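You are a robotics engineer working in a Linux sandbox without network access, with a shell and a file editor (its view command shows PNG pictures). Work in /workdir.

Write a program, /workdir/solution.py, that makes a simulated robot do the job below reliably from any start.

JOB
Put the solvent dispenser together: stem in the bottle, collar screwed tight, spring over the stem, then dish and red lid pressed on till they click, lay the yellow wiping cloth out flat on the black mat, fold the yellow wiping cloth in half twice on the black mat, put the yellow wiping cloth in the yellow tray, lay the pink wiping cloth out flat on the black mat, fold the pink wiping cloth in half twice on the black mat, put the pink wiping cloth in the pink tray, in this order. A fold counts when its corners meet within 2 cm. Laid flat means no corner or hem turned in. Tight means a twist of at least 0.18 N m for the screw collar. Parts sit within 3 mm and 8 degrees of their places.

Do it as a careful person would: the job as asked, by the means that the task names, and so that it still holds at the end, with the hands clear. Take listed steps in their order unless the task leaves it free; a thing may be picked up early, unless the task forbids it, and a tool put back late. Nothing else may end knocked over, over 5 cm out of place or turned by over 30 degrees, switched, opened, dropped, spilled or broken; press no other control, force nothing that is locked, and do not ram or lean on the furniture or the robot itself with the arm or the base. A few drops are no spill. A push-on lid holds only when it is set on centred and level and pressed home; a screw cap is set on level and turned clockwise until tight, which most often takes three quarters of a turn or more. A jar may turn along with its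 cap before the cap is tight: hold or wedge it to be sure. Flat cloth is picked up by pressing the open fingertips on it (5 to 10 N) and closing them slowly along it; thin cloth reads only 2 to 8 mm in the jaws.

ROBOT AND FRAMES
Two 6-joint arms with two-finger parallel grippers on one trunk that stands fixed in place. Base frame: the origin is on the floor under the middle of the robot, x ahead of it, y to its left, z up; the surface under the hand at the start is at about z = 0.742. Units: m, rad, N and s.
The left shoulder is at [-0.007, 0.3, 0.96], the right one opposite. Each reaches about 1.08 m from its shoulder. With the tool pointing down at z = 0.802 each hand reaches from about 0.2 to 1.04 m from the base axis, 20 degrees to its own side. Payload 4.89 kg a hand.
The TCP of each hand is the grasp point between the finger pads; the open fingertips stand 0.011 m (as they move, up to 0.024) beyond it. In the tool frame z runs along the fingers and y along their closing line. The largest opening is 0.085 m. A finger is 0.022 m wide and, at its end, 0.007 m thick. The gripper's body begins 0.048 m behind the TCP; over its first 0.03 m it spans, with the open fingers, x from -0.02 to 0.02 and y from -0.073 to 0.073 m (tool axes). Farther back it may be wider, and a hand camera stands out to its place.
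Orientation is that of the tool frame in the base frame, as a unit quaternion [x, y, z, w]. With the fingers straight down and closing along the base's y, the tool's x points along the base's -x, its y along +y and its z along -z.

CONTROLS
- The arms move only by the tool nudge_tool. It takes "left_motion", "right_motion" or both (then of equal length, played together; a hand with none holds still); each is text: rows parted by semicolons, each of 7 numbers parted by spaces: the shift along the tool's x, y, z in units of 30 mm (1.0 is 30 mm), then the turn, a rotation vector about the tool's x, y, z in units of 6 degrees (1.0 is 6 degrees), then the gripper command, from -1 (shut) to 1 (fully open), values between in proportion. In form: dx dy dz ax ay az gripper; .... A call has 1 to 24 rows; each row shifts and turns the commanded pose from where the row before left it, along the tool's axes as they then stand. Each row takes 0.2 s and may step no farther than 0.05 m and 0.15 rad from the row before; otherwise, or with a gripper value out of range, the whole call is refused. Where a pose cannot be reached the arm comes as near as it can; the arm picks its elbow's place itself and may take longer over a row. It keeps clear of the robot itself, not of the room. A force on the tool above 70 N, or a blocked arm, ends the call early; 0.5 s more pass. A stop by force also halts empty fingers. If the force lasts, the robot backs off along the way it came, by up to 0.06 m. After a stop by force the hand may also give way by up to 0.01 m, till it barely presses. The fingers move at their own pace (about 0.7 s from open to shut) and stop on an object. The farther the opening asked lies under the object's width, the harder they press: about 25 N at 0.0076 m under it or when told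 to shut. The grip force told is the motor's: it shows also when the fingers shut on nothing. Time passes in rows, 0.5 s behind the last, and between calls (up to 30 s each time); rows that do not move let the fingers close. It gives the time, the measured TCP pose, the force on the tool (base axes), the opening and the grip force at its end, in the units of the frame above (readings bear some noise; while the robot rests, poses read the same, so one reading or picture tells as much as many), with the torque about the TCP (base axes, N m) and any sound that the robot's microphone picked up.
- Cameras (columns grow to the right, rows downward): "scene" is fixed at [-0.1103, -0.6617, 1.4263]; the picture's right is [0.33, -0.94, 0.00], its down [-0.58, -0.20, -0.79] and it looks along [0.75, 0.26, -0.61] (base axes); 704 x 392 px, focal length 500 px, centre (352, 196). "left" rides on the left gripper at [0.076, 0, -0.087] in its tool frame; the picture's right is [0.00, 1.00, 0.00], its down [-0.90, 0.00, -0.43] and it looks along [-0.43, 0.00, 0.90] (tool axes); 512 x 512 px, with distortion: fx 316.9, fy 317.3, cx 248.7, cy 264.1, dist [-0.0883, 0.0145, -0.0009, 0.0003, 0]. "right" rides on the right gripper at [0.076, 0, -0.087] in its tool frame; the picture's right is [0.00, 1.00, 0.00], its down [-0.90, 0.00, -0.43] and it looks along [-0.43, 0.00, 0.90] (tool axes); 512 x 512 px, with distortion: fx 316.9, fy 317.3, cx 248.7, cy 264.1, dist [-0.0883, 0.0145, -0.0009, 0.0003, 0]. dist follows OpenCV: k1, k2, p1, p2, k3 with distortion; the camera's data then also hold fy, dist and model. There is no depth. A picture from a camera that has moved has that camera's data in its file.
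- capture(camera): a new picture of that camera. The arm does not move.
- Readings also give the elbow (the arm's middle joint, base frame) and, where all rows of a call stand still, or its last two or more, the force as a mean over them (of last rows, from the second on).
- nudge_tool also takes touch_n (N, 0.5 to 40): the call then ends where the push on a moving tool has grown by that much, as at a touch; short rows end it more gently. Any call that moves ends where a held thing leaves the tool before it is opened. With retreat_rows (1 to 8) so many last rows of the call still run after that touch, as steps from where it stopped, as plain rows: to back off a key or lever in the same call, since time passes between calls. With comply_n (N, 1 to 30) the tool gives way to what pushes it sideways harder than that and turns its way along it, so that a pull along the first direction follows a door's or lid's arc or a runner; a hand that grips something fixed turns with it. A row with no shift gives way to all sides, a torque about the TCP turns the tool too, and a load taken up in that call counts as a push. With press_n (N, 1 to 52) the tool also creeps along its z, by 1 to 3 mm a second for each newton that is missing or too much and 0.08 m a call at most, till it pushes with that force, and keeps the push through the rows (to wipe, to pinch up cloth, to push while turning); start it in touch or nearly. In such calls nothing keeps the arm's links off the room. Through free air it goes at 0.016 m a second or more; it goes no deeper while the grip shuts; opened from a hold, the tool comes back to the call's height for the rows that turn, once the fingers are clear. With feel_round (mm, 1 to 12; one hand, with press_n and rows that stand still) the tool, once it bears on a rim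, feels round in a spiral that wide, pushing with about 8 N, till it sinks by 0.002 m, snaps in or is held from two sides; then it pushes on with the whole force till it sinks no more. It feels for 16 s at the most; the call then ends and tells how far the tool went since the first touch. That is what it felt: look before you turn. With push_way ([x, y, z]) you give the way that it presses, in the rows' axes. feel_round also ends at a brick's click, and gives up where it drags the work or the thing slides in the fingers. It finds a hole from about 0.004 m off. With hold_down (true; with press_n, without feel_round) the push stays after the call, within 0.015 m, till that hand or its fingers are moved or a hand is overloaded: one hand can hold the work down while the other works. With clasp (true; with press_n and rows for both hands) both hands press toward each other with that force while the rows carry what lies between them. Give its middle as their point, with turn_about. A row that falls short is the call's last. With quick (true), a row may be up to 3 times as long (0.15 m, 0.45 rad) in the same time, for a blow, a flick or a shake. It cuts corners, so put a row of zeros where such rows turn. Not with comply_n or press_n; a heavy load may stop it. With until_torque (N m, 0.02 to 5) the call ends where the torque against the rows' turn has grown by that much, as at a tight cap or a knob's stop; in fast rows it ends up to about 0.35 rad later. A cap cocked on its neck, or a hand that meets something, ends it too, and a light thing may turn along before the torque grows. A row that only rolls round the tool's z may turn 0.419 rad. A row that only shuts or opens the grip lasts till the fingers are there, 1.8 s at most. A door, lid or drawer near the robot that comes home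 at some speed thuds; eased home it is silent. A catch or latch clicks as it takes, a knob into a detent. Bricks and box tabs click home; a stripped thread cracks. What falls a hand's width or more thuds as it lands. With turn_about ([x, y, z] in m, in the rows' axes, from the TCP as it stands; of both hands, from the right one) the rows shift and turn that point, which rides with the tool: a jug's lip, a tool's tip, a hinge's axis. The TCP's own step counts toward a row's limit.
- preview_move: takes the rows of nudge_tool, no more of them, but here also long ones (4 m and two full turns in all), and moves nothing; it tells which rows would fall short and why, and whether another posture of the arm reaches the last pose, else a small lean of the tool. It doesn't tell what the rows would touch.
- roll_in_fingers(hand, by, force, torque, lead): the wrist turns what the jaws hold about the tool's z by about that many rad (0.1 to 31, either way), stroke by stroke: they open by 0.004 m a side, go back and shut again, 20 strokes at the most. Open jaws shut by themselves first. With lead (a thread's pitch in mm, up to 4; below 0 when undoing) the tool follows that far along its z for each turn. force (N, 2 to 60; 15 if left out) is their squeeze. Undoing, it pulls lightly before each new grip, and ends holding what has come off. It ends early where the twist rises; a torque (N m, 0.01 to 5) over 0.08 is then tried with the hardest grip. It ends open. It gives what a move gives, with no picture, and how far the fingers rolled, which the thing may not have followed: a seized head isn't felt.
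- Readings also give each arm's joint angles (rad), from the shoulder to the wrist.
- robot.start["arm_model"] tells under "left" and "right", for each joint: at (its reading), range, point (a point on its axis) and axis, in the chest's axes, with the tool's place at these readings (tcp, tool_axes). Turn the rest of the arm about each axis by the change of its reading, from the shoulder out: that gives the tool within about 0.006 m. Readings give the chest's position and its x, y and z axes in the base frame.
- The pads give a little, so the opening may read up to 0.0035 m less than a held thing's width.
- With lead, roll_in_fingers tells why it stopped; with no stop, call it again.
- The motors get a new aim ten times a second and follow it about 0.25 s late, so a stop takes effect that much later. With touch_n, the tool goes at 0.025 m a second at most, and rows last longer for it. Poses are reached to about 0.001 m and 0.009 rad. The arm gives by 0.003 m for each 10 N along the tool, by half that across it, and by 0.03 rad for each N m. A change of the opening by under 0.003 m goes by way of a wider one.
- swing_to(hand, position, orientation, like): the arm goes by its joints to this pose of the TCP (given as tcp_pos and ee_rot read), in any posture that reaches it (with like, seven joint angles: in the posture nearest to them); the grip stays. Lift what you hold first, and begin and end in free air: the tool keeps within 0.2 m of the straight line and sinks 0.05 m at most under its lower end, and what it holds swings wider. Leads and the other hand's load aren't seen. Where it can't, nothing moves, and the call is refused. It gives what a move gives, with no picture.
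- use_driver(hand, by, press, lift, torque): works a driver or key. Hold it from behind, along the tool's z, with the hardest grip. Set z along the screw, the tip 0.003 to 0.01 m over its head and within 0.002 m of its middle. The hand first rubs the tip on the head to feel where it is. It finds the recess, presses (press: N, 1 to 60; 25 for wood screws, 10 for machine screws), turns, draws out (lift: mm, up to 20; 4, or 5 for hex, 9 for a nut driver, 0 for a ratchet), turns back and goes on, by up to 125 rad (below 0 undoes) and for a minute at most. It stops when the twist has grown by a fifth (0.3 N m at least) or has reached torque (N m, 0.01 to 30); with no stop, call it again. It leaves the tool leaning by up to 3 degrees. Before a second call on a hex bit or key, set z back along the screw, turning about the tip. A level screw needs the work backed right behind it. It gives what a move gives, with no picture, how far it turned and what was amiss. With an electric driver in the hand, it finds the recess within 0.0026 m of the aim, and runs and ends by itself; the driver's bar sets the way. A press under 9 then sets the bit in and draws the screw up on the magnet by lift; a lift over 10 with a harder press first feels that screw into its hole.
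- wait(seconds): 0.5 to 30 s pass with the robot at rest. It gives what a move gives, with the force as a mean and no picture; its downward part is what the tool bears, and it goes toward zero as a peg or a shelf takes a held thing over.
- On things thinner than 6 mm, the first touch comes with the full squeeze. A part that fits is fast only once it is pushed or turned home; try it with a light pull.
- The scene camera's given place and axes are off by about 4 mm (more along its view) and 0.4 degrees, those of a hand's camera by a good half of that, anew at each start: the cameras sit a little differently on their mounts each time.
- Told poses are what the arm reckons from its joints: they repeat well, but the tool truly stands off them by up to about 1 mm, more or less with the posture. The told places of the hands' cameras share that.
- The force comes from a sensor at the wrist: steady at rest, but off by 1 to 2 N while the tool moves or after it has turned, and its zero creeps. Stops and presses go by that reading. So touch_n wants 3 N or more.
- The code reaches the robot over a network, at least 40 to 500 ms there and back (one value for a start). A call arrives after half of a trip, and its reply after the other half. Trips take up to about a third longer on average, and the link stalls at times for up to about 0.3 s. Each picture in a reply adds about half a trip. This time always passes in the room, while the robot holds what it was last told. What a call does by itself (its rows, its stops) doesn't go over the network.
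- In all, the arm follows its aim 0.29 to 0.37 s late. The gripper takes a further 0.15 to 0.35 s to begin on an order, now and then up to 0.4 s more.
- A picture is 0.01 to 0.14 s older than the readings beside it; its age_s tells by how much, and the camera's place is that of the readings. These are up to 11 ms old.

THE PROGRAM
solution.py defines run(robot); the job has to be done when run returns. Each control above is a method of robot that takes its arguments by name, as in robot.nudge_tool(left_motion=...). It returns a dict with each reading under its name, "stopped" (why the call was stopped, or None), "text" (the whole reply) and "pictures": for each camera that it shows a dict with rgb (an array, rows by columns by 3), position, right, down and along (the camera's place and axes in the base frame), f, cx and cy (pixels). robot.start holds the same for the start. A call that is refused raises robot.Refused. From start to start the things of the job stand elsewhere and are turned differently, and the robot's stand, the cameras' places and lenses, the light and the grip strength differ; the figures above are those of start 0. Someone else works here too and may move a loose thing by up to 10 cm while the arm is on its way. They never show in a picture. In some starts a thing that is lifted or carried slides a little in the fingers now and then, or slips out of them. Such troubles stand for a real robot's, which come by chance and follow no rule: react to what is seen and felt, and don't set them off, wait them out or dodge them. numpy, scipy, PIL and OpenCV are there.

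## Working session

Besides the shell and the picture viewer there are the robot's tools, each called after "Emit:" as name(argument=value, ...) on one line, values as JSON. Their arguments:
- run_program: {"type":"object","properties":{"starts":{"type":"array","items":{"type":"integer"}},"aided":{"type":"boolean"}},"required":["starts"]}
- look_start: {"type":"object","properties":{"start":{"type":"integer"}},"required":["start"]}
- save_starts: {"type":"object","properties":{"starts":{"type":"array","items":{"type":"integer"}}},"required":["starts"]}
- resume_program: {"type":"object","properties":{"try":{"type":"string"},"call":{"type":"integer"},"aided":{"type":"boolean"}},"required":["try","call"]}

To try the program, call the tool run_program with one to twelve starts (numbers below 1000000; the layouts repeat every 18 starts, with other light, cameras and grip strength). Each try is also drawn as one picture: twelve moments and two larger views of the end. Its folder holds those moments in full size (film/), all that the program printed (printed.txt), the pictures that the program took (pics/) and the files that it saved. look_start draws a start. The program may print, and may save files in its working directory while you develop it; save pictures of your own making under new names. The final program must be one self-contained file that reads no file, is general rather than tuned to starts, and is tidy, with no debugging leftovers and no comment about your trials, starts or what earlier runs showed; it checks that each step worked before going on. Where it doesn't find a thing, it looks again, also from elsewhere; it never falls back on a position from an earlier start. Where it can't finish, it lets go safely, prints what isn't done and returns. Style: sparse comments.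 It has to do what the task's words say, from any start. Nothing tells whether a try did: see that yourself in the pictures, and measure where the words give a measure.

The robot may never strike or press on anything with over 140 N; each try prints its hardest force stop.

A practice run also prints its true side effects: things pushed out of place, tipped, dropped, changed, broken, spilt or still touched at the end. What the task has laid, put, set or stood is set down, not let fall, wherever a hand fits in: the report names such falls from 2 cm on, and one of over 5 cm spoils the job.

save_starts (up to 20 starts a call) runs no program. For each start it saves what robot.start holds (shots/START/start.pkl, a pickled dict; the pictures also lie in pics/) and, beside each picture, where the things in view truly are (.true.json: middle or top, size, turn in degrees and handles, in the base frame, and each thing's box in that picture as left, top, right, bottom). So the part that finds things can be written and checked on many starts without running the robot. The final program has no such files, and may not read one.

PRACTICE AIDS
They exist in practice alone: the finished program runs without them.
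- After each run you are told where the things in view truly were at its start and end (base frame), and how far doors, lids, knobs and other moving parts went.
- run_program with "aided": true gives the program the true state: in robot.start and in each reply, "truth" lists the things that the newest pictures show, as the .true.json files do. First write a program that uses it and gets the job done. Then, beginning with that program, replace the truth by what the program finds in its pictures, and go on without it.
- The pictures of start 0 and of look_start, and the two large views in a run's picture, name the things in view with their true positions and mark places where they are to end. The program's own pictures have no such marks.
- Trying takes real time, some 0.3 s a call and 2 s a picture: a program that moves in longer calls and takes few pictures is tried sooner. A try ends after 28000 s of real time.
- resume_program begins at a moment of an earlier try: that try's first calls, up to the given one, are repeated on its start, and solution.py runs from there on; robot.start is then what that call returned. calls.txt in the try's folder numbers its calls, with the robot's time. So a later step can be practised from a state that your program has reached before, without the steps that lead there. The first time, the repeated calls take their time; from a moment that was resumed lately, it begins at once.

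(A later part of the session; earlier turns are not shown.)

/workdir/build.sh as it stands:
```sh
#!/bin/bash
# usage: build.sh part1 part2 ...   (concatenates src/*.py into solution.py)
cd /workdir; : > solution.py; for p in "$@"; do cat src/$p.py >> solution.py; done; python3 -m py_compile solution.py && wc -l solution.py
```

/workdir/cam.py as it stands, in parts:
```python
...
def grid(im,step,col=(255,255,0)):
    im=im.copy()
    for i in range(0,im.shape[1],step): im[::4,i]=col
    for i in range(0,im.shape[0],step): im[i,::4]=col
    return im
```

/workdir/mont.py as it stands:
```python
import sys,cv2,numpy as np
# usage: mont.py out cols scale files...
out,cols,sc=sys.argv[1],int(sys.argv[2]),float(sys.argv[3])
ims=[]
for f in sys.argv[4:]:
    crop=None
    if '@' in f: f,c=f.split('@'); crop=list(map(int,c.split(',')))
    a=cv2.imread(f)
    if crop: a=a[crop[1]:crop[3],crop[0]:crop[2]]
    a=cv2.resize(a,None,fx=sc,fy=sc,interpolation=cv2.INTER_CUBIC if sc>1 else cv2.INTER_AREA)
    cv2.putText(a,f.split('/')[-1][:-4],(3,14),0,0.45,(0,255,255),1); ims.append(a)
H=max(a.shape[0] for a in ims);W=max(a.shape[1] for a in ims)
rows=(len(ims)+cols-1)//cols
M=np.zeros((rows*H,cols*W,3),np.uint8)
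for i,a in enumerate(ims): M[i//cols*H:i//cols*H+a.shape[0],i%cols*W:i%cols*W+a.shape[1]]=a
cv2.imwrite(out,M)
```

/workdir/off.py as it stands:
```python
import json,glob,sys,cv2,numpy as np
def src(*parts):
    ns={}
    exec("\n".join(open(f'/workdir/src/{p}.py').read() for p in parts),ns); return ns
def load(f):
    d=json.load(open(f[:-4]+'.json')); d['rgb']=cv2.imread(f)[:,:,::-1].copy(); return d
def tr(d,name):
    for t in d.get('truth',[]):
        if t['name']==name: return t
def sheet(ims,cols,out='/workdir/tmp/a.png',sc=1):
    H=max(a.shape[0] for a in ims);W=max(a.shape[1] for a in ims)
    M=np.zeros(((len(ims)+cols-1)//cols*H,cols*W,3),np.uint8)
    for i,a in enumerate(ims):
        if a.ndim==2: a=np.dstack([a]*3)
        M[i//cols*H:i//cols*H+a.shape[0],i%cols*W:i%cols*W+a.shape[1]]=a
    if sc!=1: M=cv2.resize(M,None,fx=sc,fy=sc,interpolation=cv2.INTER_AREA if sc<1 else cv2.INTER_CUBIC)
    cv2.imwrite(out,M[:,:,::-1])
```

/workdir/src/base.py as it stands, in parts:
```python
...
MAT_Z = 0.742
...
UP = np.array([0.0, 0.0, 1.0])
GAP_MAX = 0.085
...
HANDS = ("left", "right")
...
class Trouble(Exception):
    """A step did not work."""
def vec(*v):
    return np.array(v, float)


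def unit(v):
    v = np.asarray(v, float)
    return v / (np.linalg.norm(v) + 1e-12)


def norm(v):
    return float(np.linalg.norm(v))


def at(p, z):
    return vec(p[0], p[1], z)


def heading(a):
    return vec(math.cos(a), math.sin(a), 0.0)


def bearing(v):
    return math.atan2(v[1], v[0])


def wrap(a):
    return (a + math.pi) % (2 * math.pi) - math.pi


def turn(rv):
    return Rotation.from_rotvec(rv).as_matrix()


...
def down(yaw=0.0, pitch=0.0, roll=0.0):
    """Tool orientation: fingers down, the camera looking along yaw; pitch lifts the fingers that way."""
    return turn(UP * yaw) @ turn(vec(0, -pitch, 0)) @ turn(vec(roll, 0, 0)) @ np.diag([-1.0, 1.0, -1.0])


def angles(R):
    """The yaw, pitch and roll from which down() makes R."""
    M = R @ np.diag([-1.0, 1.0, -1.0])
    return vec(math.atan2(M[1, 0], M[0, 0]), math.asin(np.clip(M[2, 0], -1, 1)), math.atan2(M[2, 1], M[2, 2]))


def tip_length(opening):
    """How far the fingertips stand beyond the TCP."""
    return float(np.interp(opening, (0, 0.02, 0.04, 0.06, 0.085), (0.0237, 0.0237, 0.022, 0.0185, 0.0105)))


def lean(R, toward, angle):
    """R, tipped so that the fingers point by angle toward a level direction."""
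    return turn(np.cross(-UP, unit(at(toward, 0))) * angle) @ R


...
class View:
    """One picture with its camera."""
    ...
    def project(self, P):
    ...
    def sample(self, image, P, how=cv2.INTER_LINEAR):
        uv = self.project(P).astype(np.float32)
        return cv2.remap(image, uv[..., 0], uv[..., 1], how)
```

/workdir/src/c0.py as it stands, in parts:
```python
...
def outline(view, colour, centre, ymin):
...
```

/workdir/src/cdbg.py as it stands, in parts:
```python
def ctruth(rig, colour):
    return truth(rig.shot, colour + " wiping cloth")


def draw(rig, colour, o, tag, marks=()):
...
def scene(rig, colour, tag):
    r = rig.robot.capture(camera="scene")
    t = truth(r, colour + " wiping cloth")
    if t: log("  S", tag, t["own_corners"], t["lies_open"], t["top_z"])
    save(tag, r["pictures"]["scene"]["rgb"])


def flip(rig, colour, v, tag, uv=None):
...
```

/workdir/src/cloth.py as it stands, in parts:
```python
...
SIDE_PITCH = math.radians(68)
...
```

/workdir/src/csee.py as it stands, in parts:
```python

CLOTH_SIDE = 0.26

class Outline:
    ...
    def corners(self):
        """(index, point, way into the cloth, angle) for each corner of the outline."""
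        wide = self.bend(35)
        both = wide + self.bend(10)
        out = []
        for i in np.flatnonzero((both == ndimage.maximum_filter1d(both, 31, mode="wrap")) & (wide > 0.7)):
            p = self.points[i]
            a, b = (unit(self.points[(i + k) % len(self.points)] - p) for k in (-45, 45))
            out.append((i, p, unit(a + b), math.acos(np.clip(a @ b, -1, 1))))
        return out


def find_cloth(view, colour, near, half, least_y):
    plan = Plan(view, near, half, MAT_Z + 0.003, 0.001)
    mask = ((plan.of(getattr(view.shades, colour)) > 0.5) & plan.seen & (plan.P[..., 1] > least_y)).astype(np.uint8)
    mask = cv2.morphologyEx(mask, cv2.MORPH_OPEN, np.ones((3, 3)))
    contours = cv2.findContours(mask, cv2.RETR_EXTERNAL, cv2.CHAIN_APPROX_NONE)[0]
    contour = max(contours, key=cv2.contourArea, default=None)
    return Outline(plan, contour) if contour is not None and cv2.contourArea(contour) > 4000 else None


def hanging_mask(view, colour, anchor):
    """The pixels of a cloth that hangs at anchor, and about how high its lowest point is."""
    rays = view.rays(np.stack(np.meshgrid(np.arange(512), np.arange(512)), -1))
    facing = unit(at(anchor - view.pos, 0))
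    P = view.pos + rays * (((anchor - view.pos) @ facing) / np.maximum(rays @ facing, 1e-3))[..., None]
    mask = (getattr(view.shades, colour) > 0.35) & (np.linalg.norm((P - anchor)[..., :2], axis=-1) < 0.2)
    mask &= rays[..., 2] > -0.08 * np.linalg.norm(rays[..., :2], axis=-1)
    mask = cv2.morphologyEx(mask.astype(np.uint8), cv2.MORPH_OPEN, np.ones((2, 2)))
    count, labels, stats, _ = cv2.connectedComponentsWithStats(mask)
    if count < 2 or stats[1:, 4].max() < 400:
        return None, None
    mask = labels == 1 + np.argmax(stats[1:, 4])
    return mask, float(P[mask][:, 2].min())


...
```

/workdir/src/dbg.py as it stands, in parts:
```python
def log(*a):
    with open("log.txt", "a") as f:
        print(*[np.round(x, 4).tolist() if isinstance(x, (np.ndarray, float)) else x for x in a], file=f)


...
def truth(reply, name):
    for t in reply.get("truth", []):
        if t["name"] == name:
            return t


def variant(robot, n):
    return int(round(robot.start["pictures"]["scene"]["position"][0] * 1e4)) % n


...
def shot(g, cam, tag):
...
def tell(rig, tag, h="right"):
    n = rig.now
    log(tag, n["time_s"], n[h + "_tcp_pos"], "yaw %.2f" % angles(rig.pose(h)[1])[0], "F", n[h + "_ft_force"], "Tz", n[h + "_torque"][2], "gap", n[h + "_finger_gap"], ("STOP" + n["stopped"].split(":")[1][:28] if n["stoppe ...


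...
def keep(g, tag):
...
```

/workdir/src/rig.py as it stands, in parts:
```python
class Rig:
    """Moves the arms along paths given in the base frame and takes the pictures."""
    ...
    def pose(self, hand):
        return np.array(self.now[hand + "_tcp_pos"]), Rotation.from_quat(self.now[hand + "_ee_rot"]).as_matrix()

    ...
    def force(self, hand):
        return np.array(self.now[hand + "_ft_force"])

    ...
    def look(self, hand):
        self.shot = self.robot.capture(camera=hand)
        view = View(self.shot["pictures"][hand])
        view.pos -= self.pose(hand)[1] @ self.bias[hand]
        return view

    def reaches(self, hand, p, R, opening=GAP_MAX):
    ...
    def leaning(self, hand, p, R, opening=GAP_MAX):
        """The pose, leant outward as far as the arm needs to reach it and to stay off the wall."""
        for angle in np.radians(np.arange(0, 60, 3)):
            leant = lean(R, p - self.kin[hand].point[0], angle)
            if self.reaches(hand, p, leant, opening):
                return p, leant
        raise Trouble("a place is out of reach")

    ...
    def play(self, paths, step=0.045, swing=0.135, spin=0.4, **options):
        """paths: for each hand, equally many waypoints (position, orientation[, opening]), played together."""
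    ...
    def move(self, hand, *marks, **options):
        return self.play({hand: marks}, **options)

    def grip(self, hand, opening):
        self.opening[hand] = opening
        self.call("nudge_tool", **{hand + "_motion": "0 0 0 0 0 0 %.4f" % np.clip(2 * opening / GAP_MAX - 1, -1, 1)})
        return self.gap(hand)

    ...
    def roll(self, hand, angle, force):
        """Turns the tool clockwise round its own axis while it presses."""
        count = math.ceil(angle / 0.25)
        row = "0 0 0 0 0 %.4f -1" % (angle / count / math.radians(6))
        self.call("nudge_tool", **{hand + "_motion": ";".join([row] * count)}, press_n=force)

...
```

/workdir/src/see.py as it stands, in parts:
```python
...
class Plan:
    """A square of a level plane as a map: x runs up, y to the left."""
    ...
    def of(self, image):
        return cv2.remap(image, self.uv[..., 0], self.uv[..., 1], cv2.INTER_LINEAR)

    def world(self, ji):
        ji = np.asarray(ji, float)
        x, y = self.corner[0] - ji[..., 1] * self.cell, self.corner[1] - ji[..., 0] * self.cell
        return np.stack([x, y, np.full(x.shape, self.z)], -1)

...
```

View /workdir/tmp/a.png

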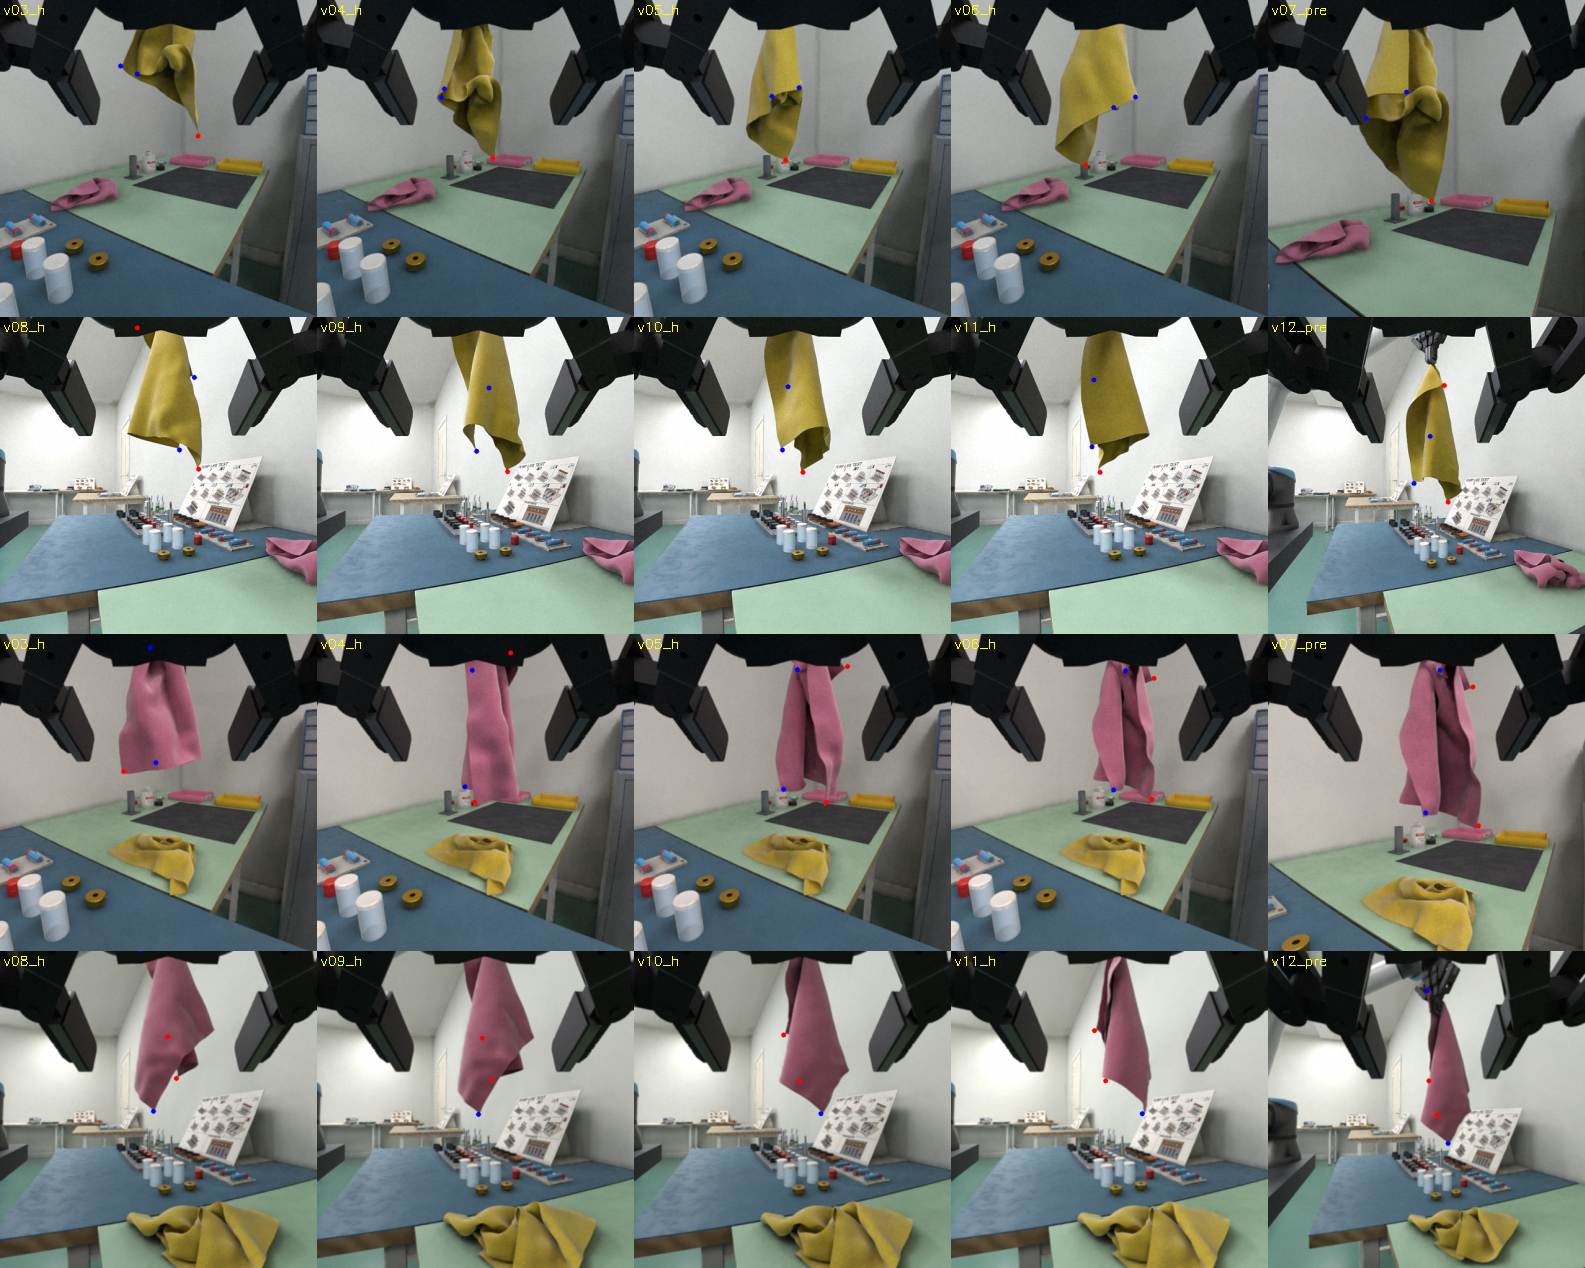

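```bash
cd /workdir
python3 mont.py tmp/a.png 3 1.6 runs/016_start162/s27_lay3.png@90,30,430,330 runs/016_start162/s30_fold1.png@70,30,440,330 runs/016_start162/s33_fold2.png@90,30,430,330; cat runs/016_start162/calls.txt | sed -n 84,118p | cut -c1-90
```

```text
84 162.0 s nudge_tool
85 162.3 s capture
86 166.5 s nudge_tool
87 168.7 s nudge_tool
88 172.9 s nudge_tool
89 180.4 s nudge_tool
90 181.6 s nudge_tool
91 184.2 s nudge_tool
92 188.4 s nudge_tool
93 190.9 s nudge_tool
94 193.9 s nudge_tool
95 197.3 s nudge_tool
96 197.6 s capture
97 201.8 s nudge_tool
98 203.9 s nudge_tool
99 211.6 s nudge_tool
100 219.4 s nudge_tool
101 220.5 s nudge_tool
102 222.4 s nudge_tool
103 222.7 s capture
104 226.1 s nudge_tool
105 228.6 s nudge_tool
106 231.7 s nudge_tool
107 235.0 s nudge_tool
108 235.3 s capture
109 237.7 s nudge_tool
110 239.8 s nudge_tool
111 244.0 s nudge_tool
112 245.1 s nudge_tool
113 246.9 s nudge_tool
114 247.1 s capture
115 250.4 s nudge_tool
116 252.9 s nudge_tool
117 255.2 s nudge_tool
118 255.4 s capture
```

View /workdir/tmp/a.png

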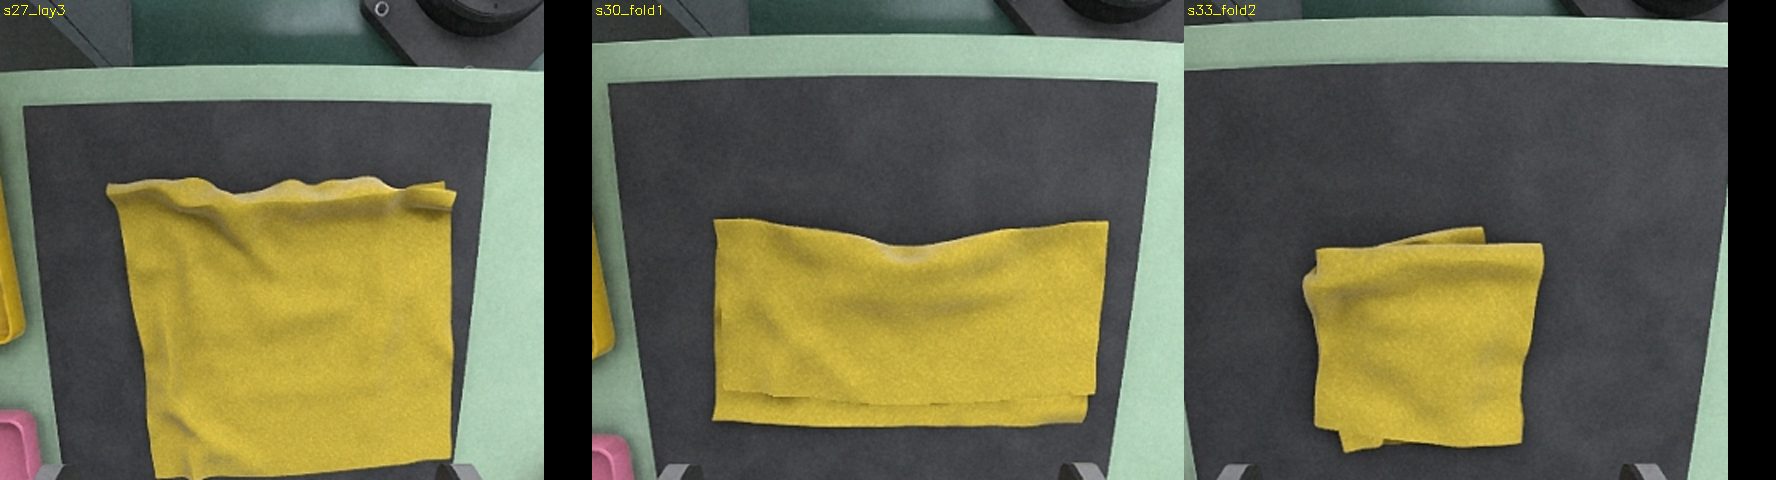

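```bash
cd /workdir
cat > t5.py <<'E'
import pickle,glob
from off import *
ns=src('base','see','csee','rig','dbg','cdbg','cloth'); globals().update(ns)
class R: start=pickle.load(open('shots/13/start.pkl','rb'))
rig=Rig(R)
for hk in ((.5,-.04),(.52,-.06),(.52,-.1),(.54,-.04),(.55,-.08)):
  print(hk,'zmax',[max([round(z,2) for z in np.arange(1.1,1.5,.02) if rig.reaches(h,vec(*hk,z),down(0))]) for h in HANDS])
  for h,yaws in (('left',(-.6,-.8,-.95,-1.2,-1.4,-1.6)),('right',(.8,1.0,1.2,1.4))):
    print('  ',h,[(y,max([round(a,2) for a in np.arange(0,.4,.02) if rig.reaches(h,vec(*hk,.96)-heading(y)*a,down(y,SIDE_PITCH))],default=None)) for y in yaws])
mats=[]
for n in range(18):
    t=json.load(open(glob.glob(f'shots/{n}/pics/*scene.true.json')[0]))
    t=t if isinstance(t,list) else t.get('things',t)
    m=[x for x in t if x['name']=='black mat'][0]; mats.append(tuple(m['top'][:2]))
print(mats)
E
python3 t5.py | sed 's/np.float64//g'
```

```text
(0.5, -0.04) zmax [(1.32), (1.38)]
   left [(-0.6, (0.22)), (-0.8, (0.18)), (-0.95, (0.3)), (-1.2, (0.38)), (-1.4, (0.38)), (-1.6, (0.38))]
   right [(0.8, (0.12)), (1.0, (0.38)), (1.2, (0.38)), (1.4, (0.38))]
(0.52, -0.06) zmax [(1.3), (1.36)]
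   left [(-0.6, (0.24)), (-0.8, (0.2)), (-0.95, (0.32)), (-1.2, (0.38)), (-1.4, (0.38)), (-1.6, (0.38))]
   right [(0.8, (0.24)), (1.0, (0.38)), (1.2, (0.38)), (1.4, (0.38))]
(0.52, -0.1) zmax [(1.28), (1.38)]
   left [(-0.6, (0.3)), (-0.8, (0.24)), (-0.95, (0.24)), (-1.2, (0.38)), (-1.4, (0.38)), (-1.6, (0.38))]
   right [(0.8, (0.24)), (1.0, (0.38)), (1.2, (0.38)), (1.4, (0.38))]
(0.54, -0.04) zmax [(1.3), (1.34)]
   left [(-0.6, (0.24)), (-0.8, (0.2)), (-0.95, (0.36)), (-1.2, (0.38)), (-1.4, (0.38)), (-1.6, (0.38))]
   right [(0.8, (0.16)), (1.0, (0.38)), (1.2, (0.38)), (1.4, (0.38))]
(0.55, -0.08) zmax [(1.26), (1.36)]
   left [(-0.6, (0.28)), (-0.8, (0.24)), (-0.95, (0.38)), (-1.2, (0.38)), (-1.4, (0.38)), (-1.6, (0.38))]
   right [(0.8, (0.28)), (1.0, (0.38)), (1.2, (0.38)), (1.4, (0.38))]
[(0.6, -0.435), (0.55, -0.335), (0.55, -0.385), (0.55, -0.435), (0.55, -0.485), (0.6, -0.335), (0.6, -0.335), (0.55, -0.385), (0.6, -0.335), (0.6, -0.385), (0.6, -0.335), (0.65, -0.435), (0.55, -0.385), (0.55, -0.485), (0.55, -0.385), (0.65, -0.385), (0.55, -0.385), (0.55, -0.485)]
```

```bash
cd /workdir; python3 - <<'E'
import re
s=open('src/csee.py').read()
s=s.replace("CLOTH_SIDE = 0.26","CLOTH_SIDE = 0.278\nRIM_Z = 0.77")
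a=s.index("def hanging_mask")
s=s[:a]+'''def find_tray(view, colour, near):
    """The middle of the tray and the bearing of its sides."""
    plan = Plan(view, near, 0.34, RIM_Z, 0.002)
    mask = ((plan.of(getattr(view.shades, colour)) > 0.5) & plan.seen).astype(np.uint8)
    mask = cv2.morphologyEx(mask, cv2.MORPH_OPEN, np.ones((3, 3)))
    for c in cv2.findContours(mask, cv2.RETR_EXTERNAL, cv2.CHAIN_APPROX_NONE)[0]:
        rect = cv2.minAreaRect(c)
        if all(0.175 < side * plan.cell < 0.225 for side in rect[1]):
            box = plan.world(cv2.boxPoints(rect))
            return box.mean(0), wrap(4 * bearing(box[1] - box[0])) / 4
    return None


def hanging_mask(view, colour, anchor):
    """The pixels of a cloth that hangs at anchor, and about where its lowest point is."""
    mask = cv2.morphologyEx((getattr(view.shades, colour) > 0.35).astype(np.uint8), cv2.MORPH_OPEN, np.ones((2, 2)))
    count, labels, stats, _ = cv2.connectedComponentsWithStats(mask)
    facing = unit(at(anchor - view.pos, 0))
    for label in 1 + np.argsort(-stats[1:, 4])[:4]:
        if stats[label, 4] > 300:
            rays = view.rays(np.argwhere(labels == label)[:, ::-1])
            P = view.pos + rays * (((anchor - view.pos) @ facing) / np.maximum(rays @ facing, 1e-3))[:, None]
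            if P[:, 2].max() > view.pos[2] + 0.01 and norm((np.median(P, 0) - anchor)[:2]) < 0.12:
                return labels == label, P[P[:, 2] < P[:, 2].min() + 0.003].mean(0)
    return None, None


class Hull:
    """The room that a hanging cloth can fill, from its outlines at several turns round an upright axis."""

    def __init__(self, axis, sights, low):
        g = np.arange(-0.12, 0.12, 0.003)
        self.heights = low + np.arange(-0.03, 0.11, 0.003)
        self.grid = np.stack(np.meshgrid(g, g, [0.0]), -1).reshape(-1, 3)
        self.outside = 0
        for view, mask, yaw in sights:
            away = 1 + cv2.distanceTransform((~mask).astype(np.uint8), cv2.DIST_L2, 3)
            P = at(axis, 0) + self.grid @ turn(UP * yaw).T + self.heights[:, None, None] * UP
            pixels = view.sample(away, P)
            metres = np.where(pixels < 0.9, 1, (pixels - 1) * np.linalg.norm(P - view.pos, axis=-1) / view.K[0, 0])
            self.outside = np.maximum(self.outside, metres)
        filled = self.outside.min(1) < 0.004
        self.low = self.heights[np.argmax(filled)] + 0.002 if filled.any() else None

    def ends(self, z):
        """The two ends of the level cut at z, from the axis and at yaw 0."""
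        outside = self.outside[np.argmin(np.abs(self.heights - z))]
        pts = self.grid[outside < outside.min() + 0.003]
        middle = pts.mean(0)
        way = np.linalg.svd(pts - middle, full_matrices=False)[2][0]
        along = (pts - middle) @ way
        return pts[along < along.min() + 0.004].mean(0), pts[along > along.max() - 0.004].mean(0)
'''
s=s.replace('''def find_cloth(''','''    def hems(self):
        """(misfit, left corner, right corner) for the stretches on the near side that may be a whole hem."""
        out = []
        for i, p, _, a in self.corners():
            for j, q, _, b in self.corners():
                if 0.2 < norm(p - q) < 0.31 and 1.05 < bearing(p - q) < 2.65:
                    between = np.roll(self.points, -i, 0)[:(j - i) % len(self.points)]
                    bow = np.abs(np.cross(between - p, unit(q - p))[:, 2]).max()
                    skew = abs(a - math.pi / 2) + abs(b - math.pi / 2)
                    out.append((abs(norm(p - q) - CLOTH_SIDE) / 0.02 + bow / 0.02 + skew / 0.4, p, q))
        return sorted(out, key=lambda hem: hem[0])


def find_cloth(''').replace("        return out\n\n\n    def hems","        return out\n\n    def hems")
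open('src/csee.py','w').write(s)
E
cat > src/cloth.py <<'E'


TIP = tip_length(0)
SIDE_PITCH = math.radians(68)
SIDE_YAW = {"left": -1.35, "right": 1.2}
HOOK = vec(0.5, -0.04, 0)
HANG_Z = 0.915
AHEAD = vec(1, 0, 0)
LEFT = vec(0, 1, 0)


class Cloth:
    """Lays one cloth out, folds it and puts it in its tray."""

    def __init__(self, rig, mat, colour):
        self.rig, self.mat, self.colour = rig, mat, colour

    def tip(self, hand):
        p, R = self.rig.pose(hand)
        return p + R[:, 2] * TIP

    def reach(self, hand, tip, R, square=False):
        """The pose that puts the shut fingertips at tip, leant outward as far as needed; square keeps both level."""
        out = tip - self.rig.kin[hand].point[0]
        for angle in np.radians(np.arange(0, 60, 3)):
            leant = lean(R, R[:, 0] * (R[:, 0] @ out) if square else out, angle)
            if self.rig.reaches(hand, tip - leant[:, 2] * TIP, leant):
                return tip - leant[:, 2] * TIP, leant
        raise Trouble("a place is out of reach")

    def look_down(self, centre, z=1.06):
        rig = self.rig
        rig.play({"left": [(vec(0.45, 0.15, 1.0), down(-1.1, 0.3), GAP_MAX)],
                  "right": [rig.leaning("right", at(centre + vec(0.01, 0, 0), z), down(0, -0.2)) + (GAP_MAX,)]})
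        return find_cloth(rig.look("right"), self.colour, centre, 0.3, self.mat[1] - 0.19)

    def pinch(self, spots, opening=0.05, force=7, together=True):
        """Pinches the cloth up at each hand's (spot, yaw, drift while closing); true if all hold it."""
        rig = self.rig
        low = {}
        for hand, (spot, yaw, _) in spots.items():
            p, R = self.reach(hand, at(spot, MAT_Z), down(yaw), True)
            low[hand] = p + UP * (0.001 + 0.011 * abs(R[2, 0])) + R[:, 2] * (TIP - tip_length(opening)), R
        rig.play({h: [(p + UP * 0.09, R, opening), (p + UP * 0.02, R)] for h, (p, R) in low.items()})
        rig.play({h: [pose] for h, pose in low.items()}, step=0.01, touch_n=8)
        for hands in [spots] if together else [[h] for h in spots]:
            poses = {h: rig.pose(h) for h in hands}
            rig.play({h: [(p + spots[h][2] * k, R, opening * (1 - k)) for k in (0, 0, 0.2, 0.4, 0.6, 0.8, 1)] for h, (p, R) in poses.items()}, press_n=force)
            for h in hands: tell(rig, "pinch", h)
        rig.play({h: [(rig.pose(h)[0] + UP * 0.012, rig.pose(h)[1])] for h in spots})
        log("pinched", [rig.gap(h) for h in spots])
        return all(rig.gap(hand) > 0.001 for hand in spots)

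    def station(self, hand, away=0.21, z=0.96):
        return at(HOOK - heading(SIDE_YAW[hand]) * away, z), down(SIDE_YAW[hand], SIDE_PITCH), GAP_MAX

    def scan(self, taker, holder):
        """Turns the hanging cloth before the taker's camera."""
        rig = self.rig
        z = rig.pose(holder)[0][2]
        for _ in range(4):
            rig.play({holder: [(at(HOOK, z), down(-1.2))], taker: [self.station(taker)]})
            view = rig.look(taker)
            mask, low = hanging_mask(view, self.colour, HOOK)
            if mask is not None and (abs(low[2] - HANG_Z) < 0.02 or z in (1.06, 1.31)):
                break
            z = float(np.clip(z - 0.1 if mask is None else z + HANG_Z - low[2], 1.06, 1.31))
        else:
            raise Trouble("the hanging cloth is not seen")
        sights = [(view, mask, -1.2)]
        keep(rig, "scan")
        for yaw in (-0.4, 0.4, 1.2):
            rig.move(holder, *[(at(HOOK, z), down(yaw))] * 2, swing=0.14)
            view = rig.look(taker)
            keep(rig, "scan")
            sights.append((view, hanging_mask(view, self.colour, HOOK)[0], yaw))
        hull = Hull(HOOK, [s for s in sights if s[1] is not None], low[2])
        if hull.low is None:
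            raise Trouble("the hanging cloth is not seen")
        log("scan", taker, "len", self.tip(holder)[2] - hull.low, "grip", [round(norm(np.array(k) - self.tip(holder)), 3) for k in ctruth(rig, self.colour)["own_corners"]])
        return hull

    def take(self, taker, holder, hull, up):
        """Grips the hanging cloth at its hem, that far over its lowest corner."""
        rig = self.rig
        way = heading(SIDE_YAW[taker])
        ends = hull.ends(hull.low + max(up, 0.03))
        near, far = min((ends, ends[::-1]), key=lambda e: abs(wrap(bearing(way) - bearing(e[1] - e[0]) - 0.6 * SIDE_YAW[holder])))
        yaw = wrap(bearing(way) - bearing(far - near))
        if up > 0.03:
            aim = near + unit(far - near) * 0.024
        else:
            aim = np.mean(hull.ends(hull.low + 0.015), 0) + unit(far - near) * 0.016
        R = down(SIDE_YAW[taker], SIDE_PITCH)
        goal = at(HOOK + turn(UP * yaw) @ aim, hull.low + up - 0.004) - R[:, 2] * TIP
        log("take", taker, "low", hull.low, "w", norm(far - near), "yaw", yaw, "goal", goal)
        rig.play({holder: [(rig.pose(holder)[0], down(yaw))] * 2, taker: [(goal - way * 0.1, R, 0.07)] * 2})
        flip(rig, self.colour, rig.look(taker), "pre", View(rig.shot["pictures"][taker]).project(goal + R[:, 2] * TIP))
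        rig.move(taker, (goal, R), step=0.03)
        gap = rig.grip(taker, 0); log("took", gap, rig.now["time_s"])
        flip(rig, self.colour, rig.look(taker), "took")
        if gap < 0.0008:
            rig.move(taker, (goal - way * 0.12, R, GAP_MAX))
        return gap >= 0.0008

    def both(self, *marks, **options):
        """marks: (left tip, left orientation, right tip, right orientation)."""
        return self.rig.play({"left": [self.reach("left", m[0], m[1]) for m in marks],
                              "right": [self.reach("right", m[2], m[3]) for m in marks]}, **options)

    def level(self, middle, Rl, Rr, slack=0.015):
        """Brings both hands, which hold the cloth, side by side."""
        left, right = self.tip("left"), self.tip("right")
        span = norm(left - right) - slack
        marks = []
        for t in (0.3, 0.65, 1):
            centre = (left + right) / 2 * (1 - t) + middle * t
            side = unit(unit(left - right) * (1 - t) + LEFT * t) * span / 2
            a, b = (down(*(angles(self.rig.pose(h)[1]) * (1 - t) + angles(R) * t)) for h, R in zip(HANDS, (Rl, Rr)))
            marks.append((centre + side, a, centre - side, b))
        self.both(*marks)

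    def hand_over(self, taker, holder):
        rig = self.rig
        self.level(at(HOOK, 1.15), down(-1.1, 0.6), down(1.1, 0.6))
        rig.grip(holder, GAP_MAX)
        p, R = rig.pose(holder)
        rig.move(holder, (p - R[:, 2] * 0.06, R))
        rig.play({holder: [self.station(holder, 0.25, 1.0)], taker: [(at(HOOK, 1.27), down(-1.2))]})

    def stretch(self, most):
        """Draws the hands apart till the cloth is taut; returns their distance."""
        rig = self.rig
        way = self.tip("left") - self.tip("right")
        shift = unit(way) * max(most - norm(way), 0.002) / 2
        (pl, Rl), (pr, Rr) = rig.pose("left"), rig.pose("right")
        taut = rig.play({"left": [(pl + shift, Rl)], "right": [(pr - shift, Rr)]}, step=0.003, touch_n=3)
        log("stretch", norm(way), norm(self.tip("left") - self.tip("right")), bool(taut), rig.force("left"), rig.force("right"))
        return norm(self.tip("left") - self.tip("right")) - 0.006 * bool(taut)

    def spread(self, ends, way, depth, floor=MAT_Z, height=0.006):
        """Lays down what hangs that deep from the hands, drawing them along way to their (tip, orientation) in ends."""
        run = depth + 0.025
        path = ((run, depth + 0.035), (run - 0.02, depth), (run * 0.5, depth * 0.45), (0.035, 0.03), (0, height))
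        self.rig.play({h: [self.reach(h, at(tip - way * back, floor + up), R) for back, up in path] for h, (tip, R) in ends.items()}, step=0.035)

    def let_go(self, shifts, opening=0.04, **options):
        rig = self.rig
        poses = {h: rig.pose(h) + (shift,) for h, shift in shifts.items()}
        rig.play({h: [(p + shift * k, R, opening * k) for k in (0.2, 0.4, 0.6, 0.8, 1, 1)] for h, (p, R, shift) in poses.items()}, **options)
        for h in shifts: tell(rig, "opened", h)
        rig.play({h: [(rig.pose(h)[0] + UP * up, R) for up in (0.03, 0.12)] for h, (p, R, _) in poses.items()})

    def pick_up(self, outline, choice):
        rig = self.rig
        corners = sorted(outline.corners(), key=lambda k: k[3])
        _, p, into, _ = corners[choice % len(corners)]
        spot = p + into * 0.04
        yaw = wrap(2 * bearing(into)) / 2
        draw(rig, self.colour, outline, "heap", [spot])
        if not self.pinch({"right": (spot, yaw, np.zeros(3))}):
            return False
        above = at((spot + self.mat + vec(-0.1, 0.15, 0)) / 2, 1.17)
        rig.move("right", self.reach("right", at(spot, 0.92), down(yaw)), self.reach("right", above, down(yaw / 2 - 0.6)), (at(HOOK, 1.2), down(-1.2)))
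        return True

    def untangle(self):
        """Passes the hanging cloth from corner to corner, then lays it down doubled, with one hem lying free."""
        rig = self.rig
        holder, taker = "right", "left"
        for turns in range(8):
            hull = self.scan(taker, holder)
            if holder == "left" and self.tip(holder)[2] - hull.low > (0.3 if turns < 3 else 0.25):
                if self.take(taker, holder, hull, 0.07):
                    break
            elif self.take(taker, holder, hull, 0.022):
                self.hand_over(taker, holder)
                holder, taker = taker, holder
        else:
            raise Trouble("no corner")
        Rl, Rr = down(-1.1, 0.55), down(1.1, 0.55)
        self.level(at(self.mat + vec(-0.1, 0.1, 0), 1.08), Rl, Rr)
        side = LEFT * self.stretch(0.35) / 2
        scene(rig, self.colour, "hang")
        end = self.mat + vec(0.1, 0.04, 0)
        self.spread({"left": (end + side, Rl), "right": (end - side, Rr)}, AHEAD, 0.23, height=0.012)
        self.let_go({"left": LEFT * 0.02, "right": -LEFT * 0.02}, 0.05)

    def relay(self, left, right, kind, press, together):
        """Takes the near corners, lets the cloth hang from them and lays it on the mat."""
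        rig = self.rig
        along = unit(at(right - left, 0))
        into = np.cross(UP, along)
        spots = {}
        for hand, corner, k in (("left", left, 1), ("right", right, -1)):
            if kind == 0:
                w = 0.035; close = along * k; spot = corner + close * (0.008 + w / 2) + into * 0.014; yaw = bearing(into)
            elif kind == 1:
                w = 0.04; close = unit(along * k + into); spot = corner + close * (0.018 + w / 2); yaw = bearing(into) + k * math.pi / 4
            else:
                w = 0.035; close = into; spot = corner + close * (0.008 + w / 2) + along * k * 0.015; yaw = bearing(along * k)
            spots[hand] = (spot, yaw, close * w / 2)
        if not self.pinch(spots, w, together=together):
            self.let_go({h: -s[2] for h, s in spots.items()}, w)
            return False
        Z = turn(UP * -bearing(into))
        R = {h: down(s[1] - bearing(into)) for h, s in spots.items()}
        inset = (spots["left"][0] + spots["left"][2] - left) @ into
        self.level(at(self.mat + vec(0.0, 0.03, 0), 1.04), R["left"], R["right"], 0.0)
        side = LEFT * self.stretch(norm(self.tip("left") - self.tip("right")) + 0.03) / 2
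        scene(rig, self.colour, "hang")
        end = self.mat + AHEAD * (inset - CLOTH_SIDE / 2)
        self.spread({"left": (end + side, R["left"]), "right": (end - side, R["right"])}, -AHEAD, CLOTH_SIDE - inset - 0.005, height=0.003 if press else 0.006)
        self.let_go({h: -Z @ s[2] * 1.2 for h, s in spots.items()}, w, **({"press_n": press} if press else {}))
        return True

    def fold_across(self, outline, together):
        nl, nr, fr, fl = outline.box()
        left, right = (nl + fl) / 2, (nr + fr) / 2
        across = unit(left - right)
        still = np.zeros(3)
        if not self.pinch({"left": (left - across * 0.025, bearing(-across), still), "right": (right + across * 0.025, bearing(across), still)}, 0.045, together=together):
            raise Trouble("no crease")
        side = LEFT * norm(self.tip("left") - self.tip("right")) / 2
        Rl, Rr = down(-math.pi / 2), down(math.pi / 2)
        self.level(at((left + right) / 2, MAT_Z + 0.15), Rl, Rr, -0.003)
        scene(self.rig, self.colour, "hang")
        end = self.mat + vec(-0.06, 0.0, 0)
        self.spread({"left": (end + side, Rl), "right": (end - side, Rr)}, -AHEAD, 0.115, height=0.008)
        self.let_go({h: -AHEAD * 0.03 for h in HANDS}, 0.03)

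    def fold_along(self, outline):
        nl, nr, fr, fl = outline.box()
        centre = (nl + nr + fr + fl) / 4
        across = unit(nl + fl - nr - fr)
        if not self.pinch({"right": (centre, bearing(across) - math.pi / 2, np.zeros(3))}, 0.05):
            raise Trouble("no crease")
        self.rig.move("right", (at(centre, MAT_Z + 0.17), down()))
        scene(self.rig, self.colour, "hang")
        self.spread({"right": (at(centre, 0) - LEFT * 0.06, down())}, -LEFT, 0.115, height=0.01)
        self.let_go({"right": -LEFT * 0.03}, 0.035)

    def stow(self, outline, tray, kind):
        rig = self.rig
        middle, skew = tray
        nl, nr, fr, fl = outline.box()
        into = unit(nl + fl - nr - fr)
        inset = (0.03, 0.07, 0.025)[kind]
        yaw = bearing(into) - math.pi / 2 * (kind != 2)
        if not self.pinch({"right": ((nr + fr) / 2 + into * inset, yaw, np.zeros(3))}, 0.05, 10):
            raise Trouble("no packet")
        R = down(yaw + skew - bearing(into) + math.pi / 2)
        way = heading(skew - math.pi / 2)
        depth = 0.14 - inset - 0.01
        end = middle + way * (0.07 - inset)
        rig.move("right", (rig.pose("right")[0] + UP * 0.16, rig.pose("right")[1]))
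        scene(rig, self.colour, "hang")
        if kind == 1:
            rig.move("right", (at(middle, 0.92), R), (at(middle, 0.744 + 0.014 + TIP), R), step=0.035)
        else:
            rig.move("right", (at(end - way * depth, 0.93), R))
            self.spread({"right": (end, R)}, way, depth - 0.01, 0.744, 0.014)
        self.let_go({"right": np.zeros(3)}, 0.05)
E
cat > src/x8.py <<'E'


def run(robot):
    rig = Rig(robot)
    var = variant(robot, 72)
    colour = ("yellow", "pink")[var % 2]
    log("var", var, colour)
    mat = np.array(truth(robot.start, "black mat")["top"])
    rig.wall = mat[0] + 0.445
    c = Cloth(rig, mat, colour)
    try:
        o = c.look_down(mat + (vec(-0.05, 0.3, 0) if colour == "yellow" else vec(0.19, 0.3, 0)), 1.02)
        if not c.pick_up(o, var // 2 % 3): return
        c.untangle()
        for n in range(3):
            o = c.look_down(mat)
            hems = o.hems()
            draw(rig, colour, o, "lay", hems[0][1:] if hems else ())
            log("hems", [round(h[0], 1) for h in hems], rig.now["time_s"])
            if not hems: return
            kind, press, together = (var + n) % 3, 3 * ((var // 3 + n) % 2), True
            log("relay", kind, press, together)
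            c.relay(hems[0][1], hems[0][2], kind, press, together)
        o = c.look_down(mat)
        draw(rig, colour, o, "lay")
        if o.area < 0.85 * CLOTH_SIDE ** 2: return
        c.fold_across(o, True)
        o = c.look_down(mat, 1.03)
        draw(rig, colour, o, "fold1")
        c.fold_along(o)
        c.look_down(mat + vec(0.05, -0.25, 0), 1.08); keep(rig, "tray")
        tray = find_tray(View(rig.shot["pictures"]["right"]), colour, mat + vec(0.05, -0.3, 0))
        log("tray", tray, truth(rig.shot, colour + " tray"))
        o = c.look_down(mat, 0.97)
        draw(rig, colour, o, "fold2")
        log("stow", var // 6 % 3)
        c.stow(o, tray, var // 6 % 3)
        rig.move("right", (at(tray[0], 0.97), down(0, -0.2), GAP_MAX))
        draw(rig, colour, find_cloth(rig.look("right"), colour, tray[0], 0.15, -9), "end")
    except Trouble as t:
        log("TROUBLE", t)
E
./build.sh base see csee rig dbg cdbg cloth x8; cat > t5.py <<'E'
from off import *
ns=src('base','see','csee'); globals().update(ns)
for f in sorted(glob.glob('runs/016_start162/s*lay[23].png'))+sorted(glob.glob('runs/016_start139/s*lay*.png')):
    v=View(load(f)); col='yellow' if '162' in f else 'pink'
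    o=find_cloth(v,col,vec(.6,-.435,0),.3,-.62); print(f,[(round(h[0],1),np.round(h[1][:2],2),np.round(h[2][:2],2)) for h in o.hems()])
import pickle
for n in range(4):
    st=pickle.load(open(f'shots/{n}/start.pkl','rb')); v=View(st['pictures']['right'])
    print([find_tray(v,c,vec(.65,-.7,0)) for c in ('yellow','pink')])
E
python3 t5.py
```

```text
1091 solution.py
runs/016_start162/s25_lay2.png [(np.float64(1.6), array([ 0.53, -0.31]), array([ 0.57, -0.57])), (np.float64(7.8), array([ 0.53, -0.31]), array([ 0.69, -0.55])), (np.float64(8.7), array([ 0.53, -0.31]), array([ 0.72, -0.53])), (np.float64(10.4), array([ 0.72, -0.3 ]), array([ 0.57, -0.57])), (np.float64(12.9), array([ 0.72, -0.3 ]), array([ 0.69, -0.55])), (np.float64(13.5), array([ 0.72, -0.3 ]), array([ 0.72, -0.53]))]
runs/016_start162/s27_lay3.png [(np.float64(1.5), array([ 0.49, -0.28]), array([ 0.49, -0.55])), (np.float64(13.9), array([ 0.68, -0.26]), array([ 0.74, -0.52])), (np.float64(15.9), array([ 0.72, -0.29]), array([ 0.74, -0.52]))]
runs/016_start139/s23_lay1.png [(np.float64(4.6), array([ 0.39, -0.2 ]), array([ 0.62, -0.35]))]
runs/016_start139/s25_lay2.png [(np.float64(2.3), array([ 0.44, -0.47]), array([ 0.66, -0.6 ])), (np.float64(12.6), array([ 0.69, -0.34]), array([ 0.66, -0.6 ])), (np.float64(12.9), array([ 0.64, -0.33]), array([ 0.66, -0.6 ]))]
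[(array([ 0.51416896, -0.72387244,  0.77      ]), 0.058755695559144616), None]
[(array([ 0.48075995, -0.61867999,  0.77      ]), -0.14189705460416369), None]
[(array([ 0.48182825, -0.67664877,  0.77      ]), -0.10379233058080484), (array([ 0.72161478, -0.66965467,  0.77      ]), 0.1313155014357703)]
[(array([ 0.47293603, -0.71927142,  0.77      ]), -0.11425419335496201), None]
```

```bash
cd /workdir; cat > mock.py <<'E'
import pickle,os,copy
from off import *
from scipy.spatial.transform import Rotation as Rot
class Fake:
    class Refused(Exception): pass
    def __init__(s,n,pic):
        s.start=pickle.load(open(f'/workdir/shots/{n}/start.pkl','rb')); s.now={k:v for k,v in s.start.items() if k!='pictures'}; s.pic=load(pic); s.t=0
        s.now['text']=''; s.now['stopped']=None
    def nudge_tool(s,**a):
        n=dict(s.now)
        for h in ('left','right'):
            if h+'_motion' not in a: continue
            p=np.array(n[h+'_tcp_pos']); R=Rot.from_quat(n[h+'_ee_rot']).as_matrix()
            rows=[list(map(float,r.split())) for r in a[h+'_motion'].split(';')]
            assert len(rows)<=24
            for r in rows:
                d=np.array(r[:3])*.03; w=np.array(r[3:6])*np.radians(6); k=3 if a.get('quick') else 1
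                if np.linalg.norm(d)>.05*k or np.linalg.norm(w)>(.419 if np.linalg.norm(d)+np.abs(w[:2]).sum()<1e-9 else .15*k): raise s.Refused(str(r))
                p=p+R@d; R=R@Rot.from_rotvec(w).as_matrix()
            n[h+'_tcp_pos']=np.round(p,4).tolist(); n[h+'_ee_rot']=Rot.from_matrix(R).as_quat().tolist(); n[h+'_finger_gap']=max(.003,(r[6]+1)*.0425)
        s.t+=.2*len(rows)+.7; n['time_s']=round(s.t,1); s.now=n; return n
    def capture(s,camera):
        return dict(s.now,pictures={camera:s.pic},truth=s.pic['truth'])
E
cat > t6.py <<'E'
from mock import *
ns=src('base','see','csee','rig','dbg','cdbg','cloth'); globals().update(ns)
o=find_cloth(View(load('runs/016_start162/s27_lay3.png')),'yellow',vec(.6,-.435,0),.3,-.62)
for n,mat in ((0,vec(.6,-.435,.742)),(13,vec(.55,-.485,.742)),(11,vec(.65,-.435,.742))):
    r=Fake(n,'/workdir/runs/016_start162/s27_lay3.png'); os.makedirs('/workdir/tmp/m',exist_ok=True); os.chdir('/workdir/tmp/m')
    rig=Rig(r); rig.wall=mat[0]+.445; c=Cloth(rig,mat,'yellow')
    class H:
        low=.915
        def ends(s,z): return vec(.01,.02,0),vec(-.03,-.01,0)
    def scan(t,h):
        rig.play({h:[(at(HOOK,1.27),down(1.2))],t:[c.station(t)]}); return H()
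    c.scan=scan
    c.look_down(mat); c.pick_up(o,0); c.untangle(); print(r.t)
    for k in range(3):
        c.look_down(mat)
        try: c.relay(mat+vec(-.14,.14,0),mat+vec(-.14,-.14,0),k,3*(k%2),True)
        except Trouble as t: print(n,k,t)
    print(r.t)
    o.box=lambda: mat+np.array([(-.14,.14,0),(-.14,-.14,0),(.14,-.14,0),(.14,.14,0)])
    c.fold_across(o,True); c.fold_along(o)
    for k in range(3): c.stow(o,(mat+vec(.2,-.29,0),.1),k)
    print(r.t); del o.box
E
python3 t6.py
```

```text
52.099999999999994
120.1
195.50000000000009
52.099999999999994
120.69999999999999
196.30000000000007
52.099999999999994
120.5
196.10000000000008
```

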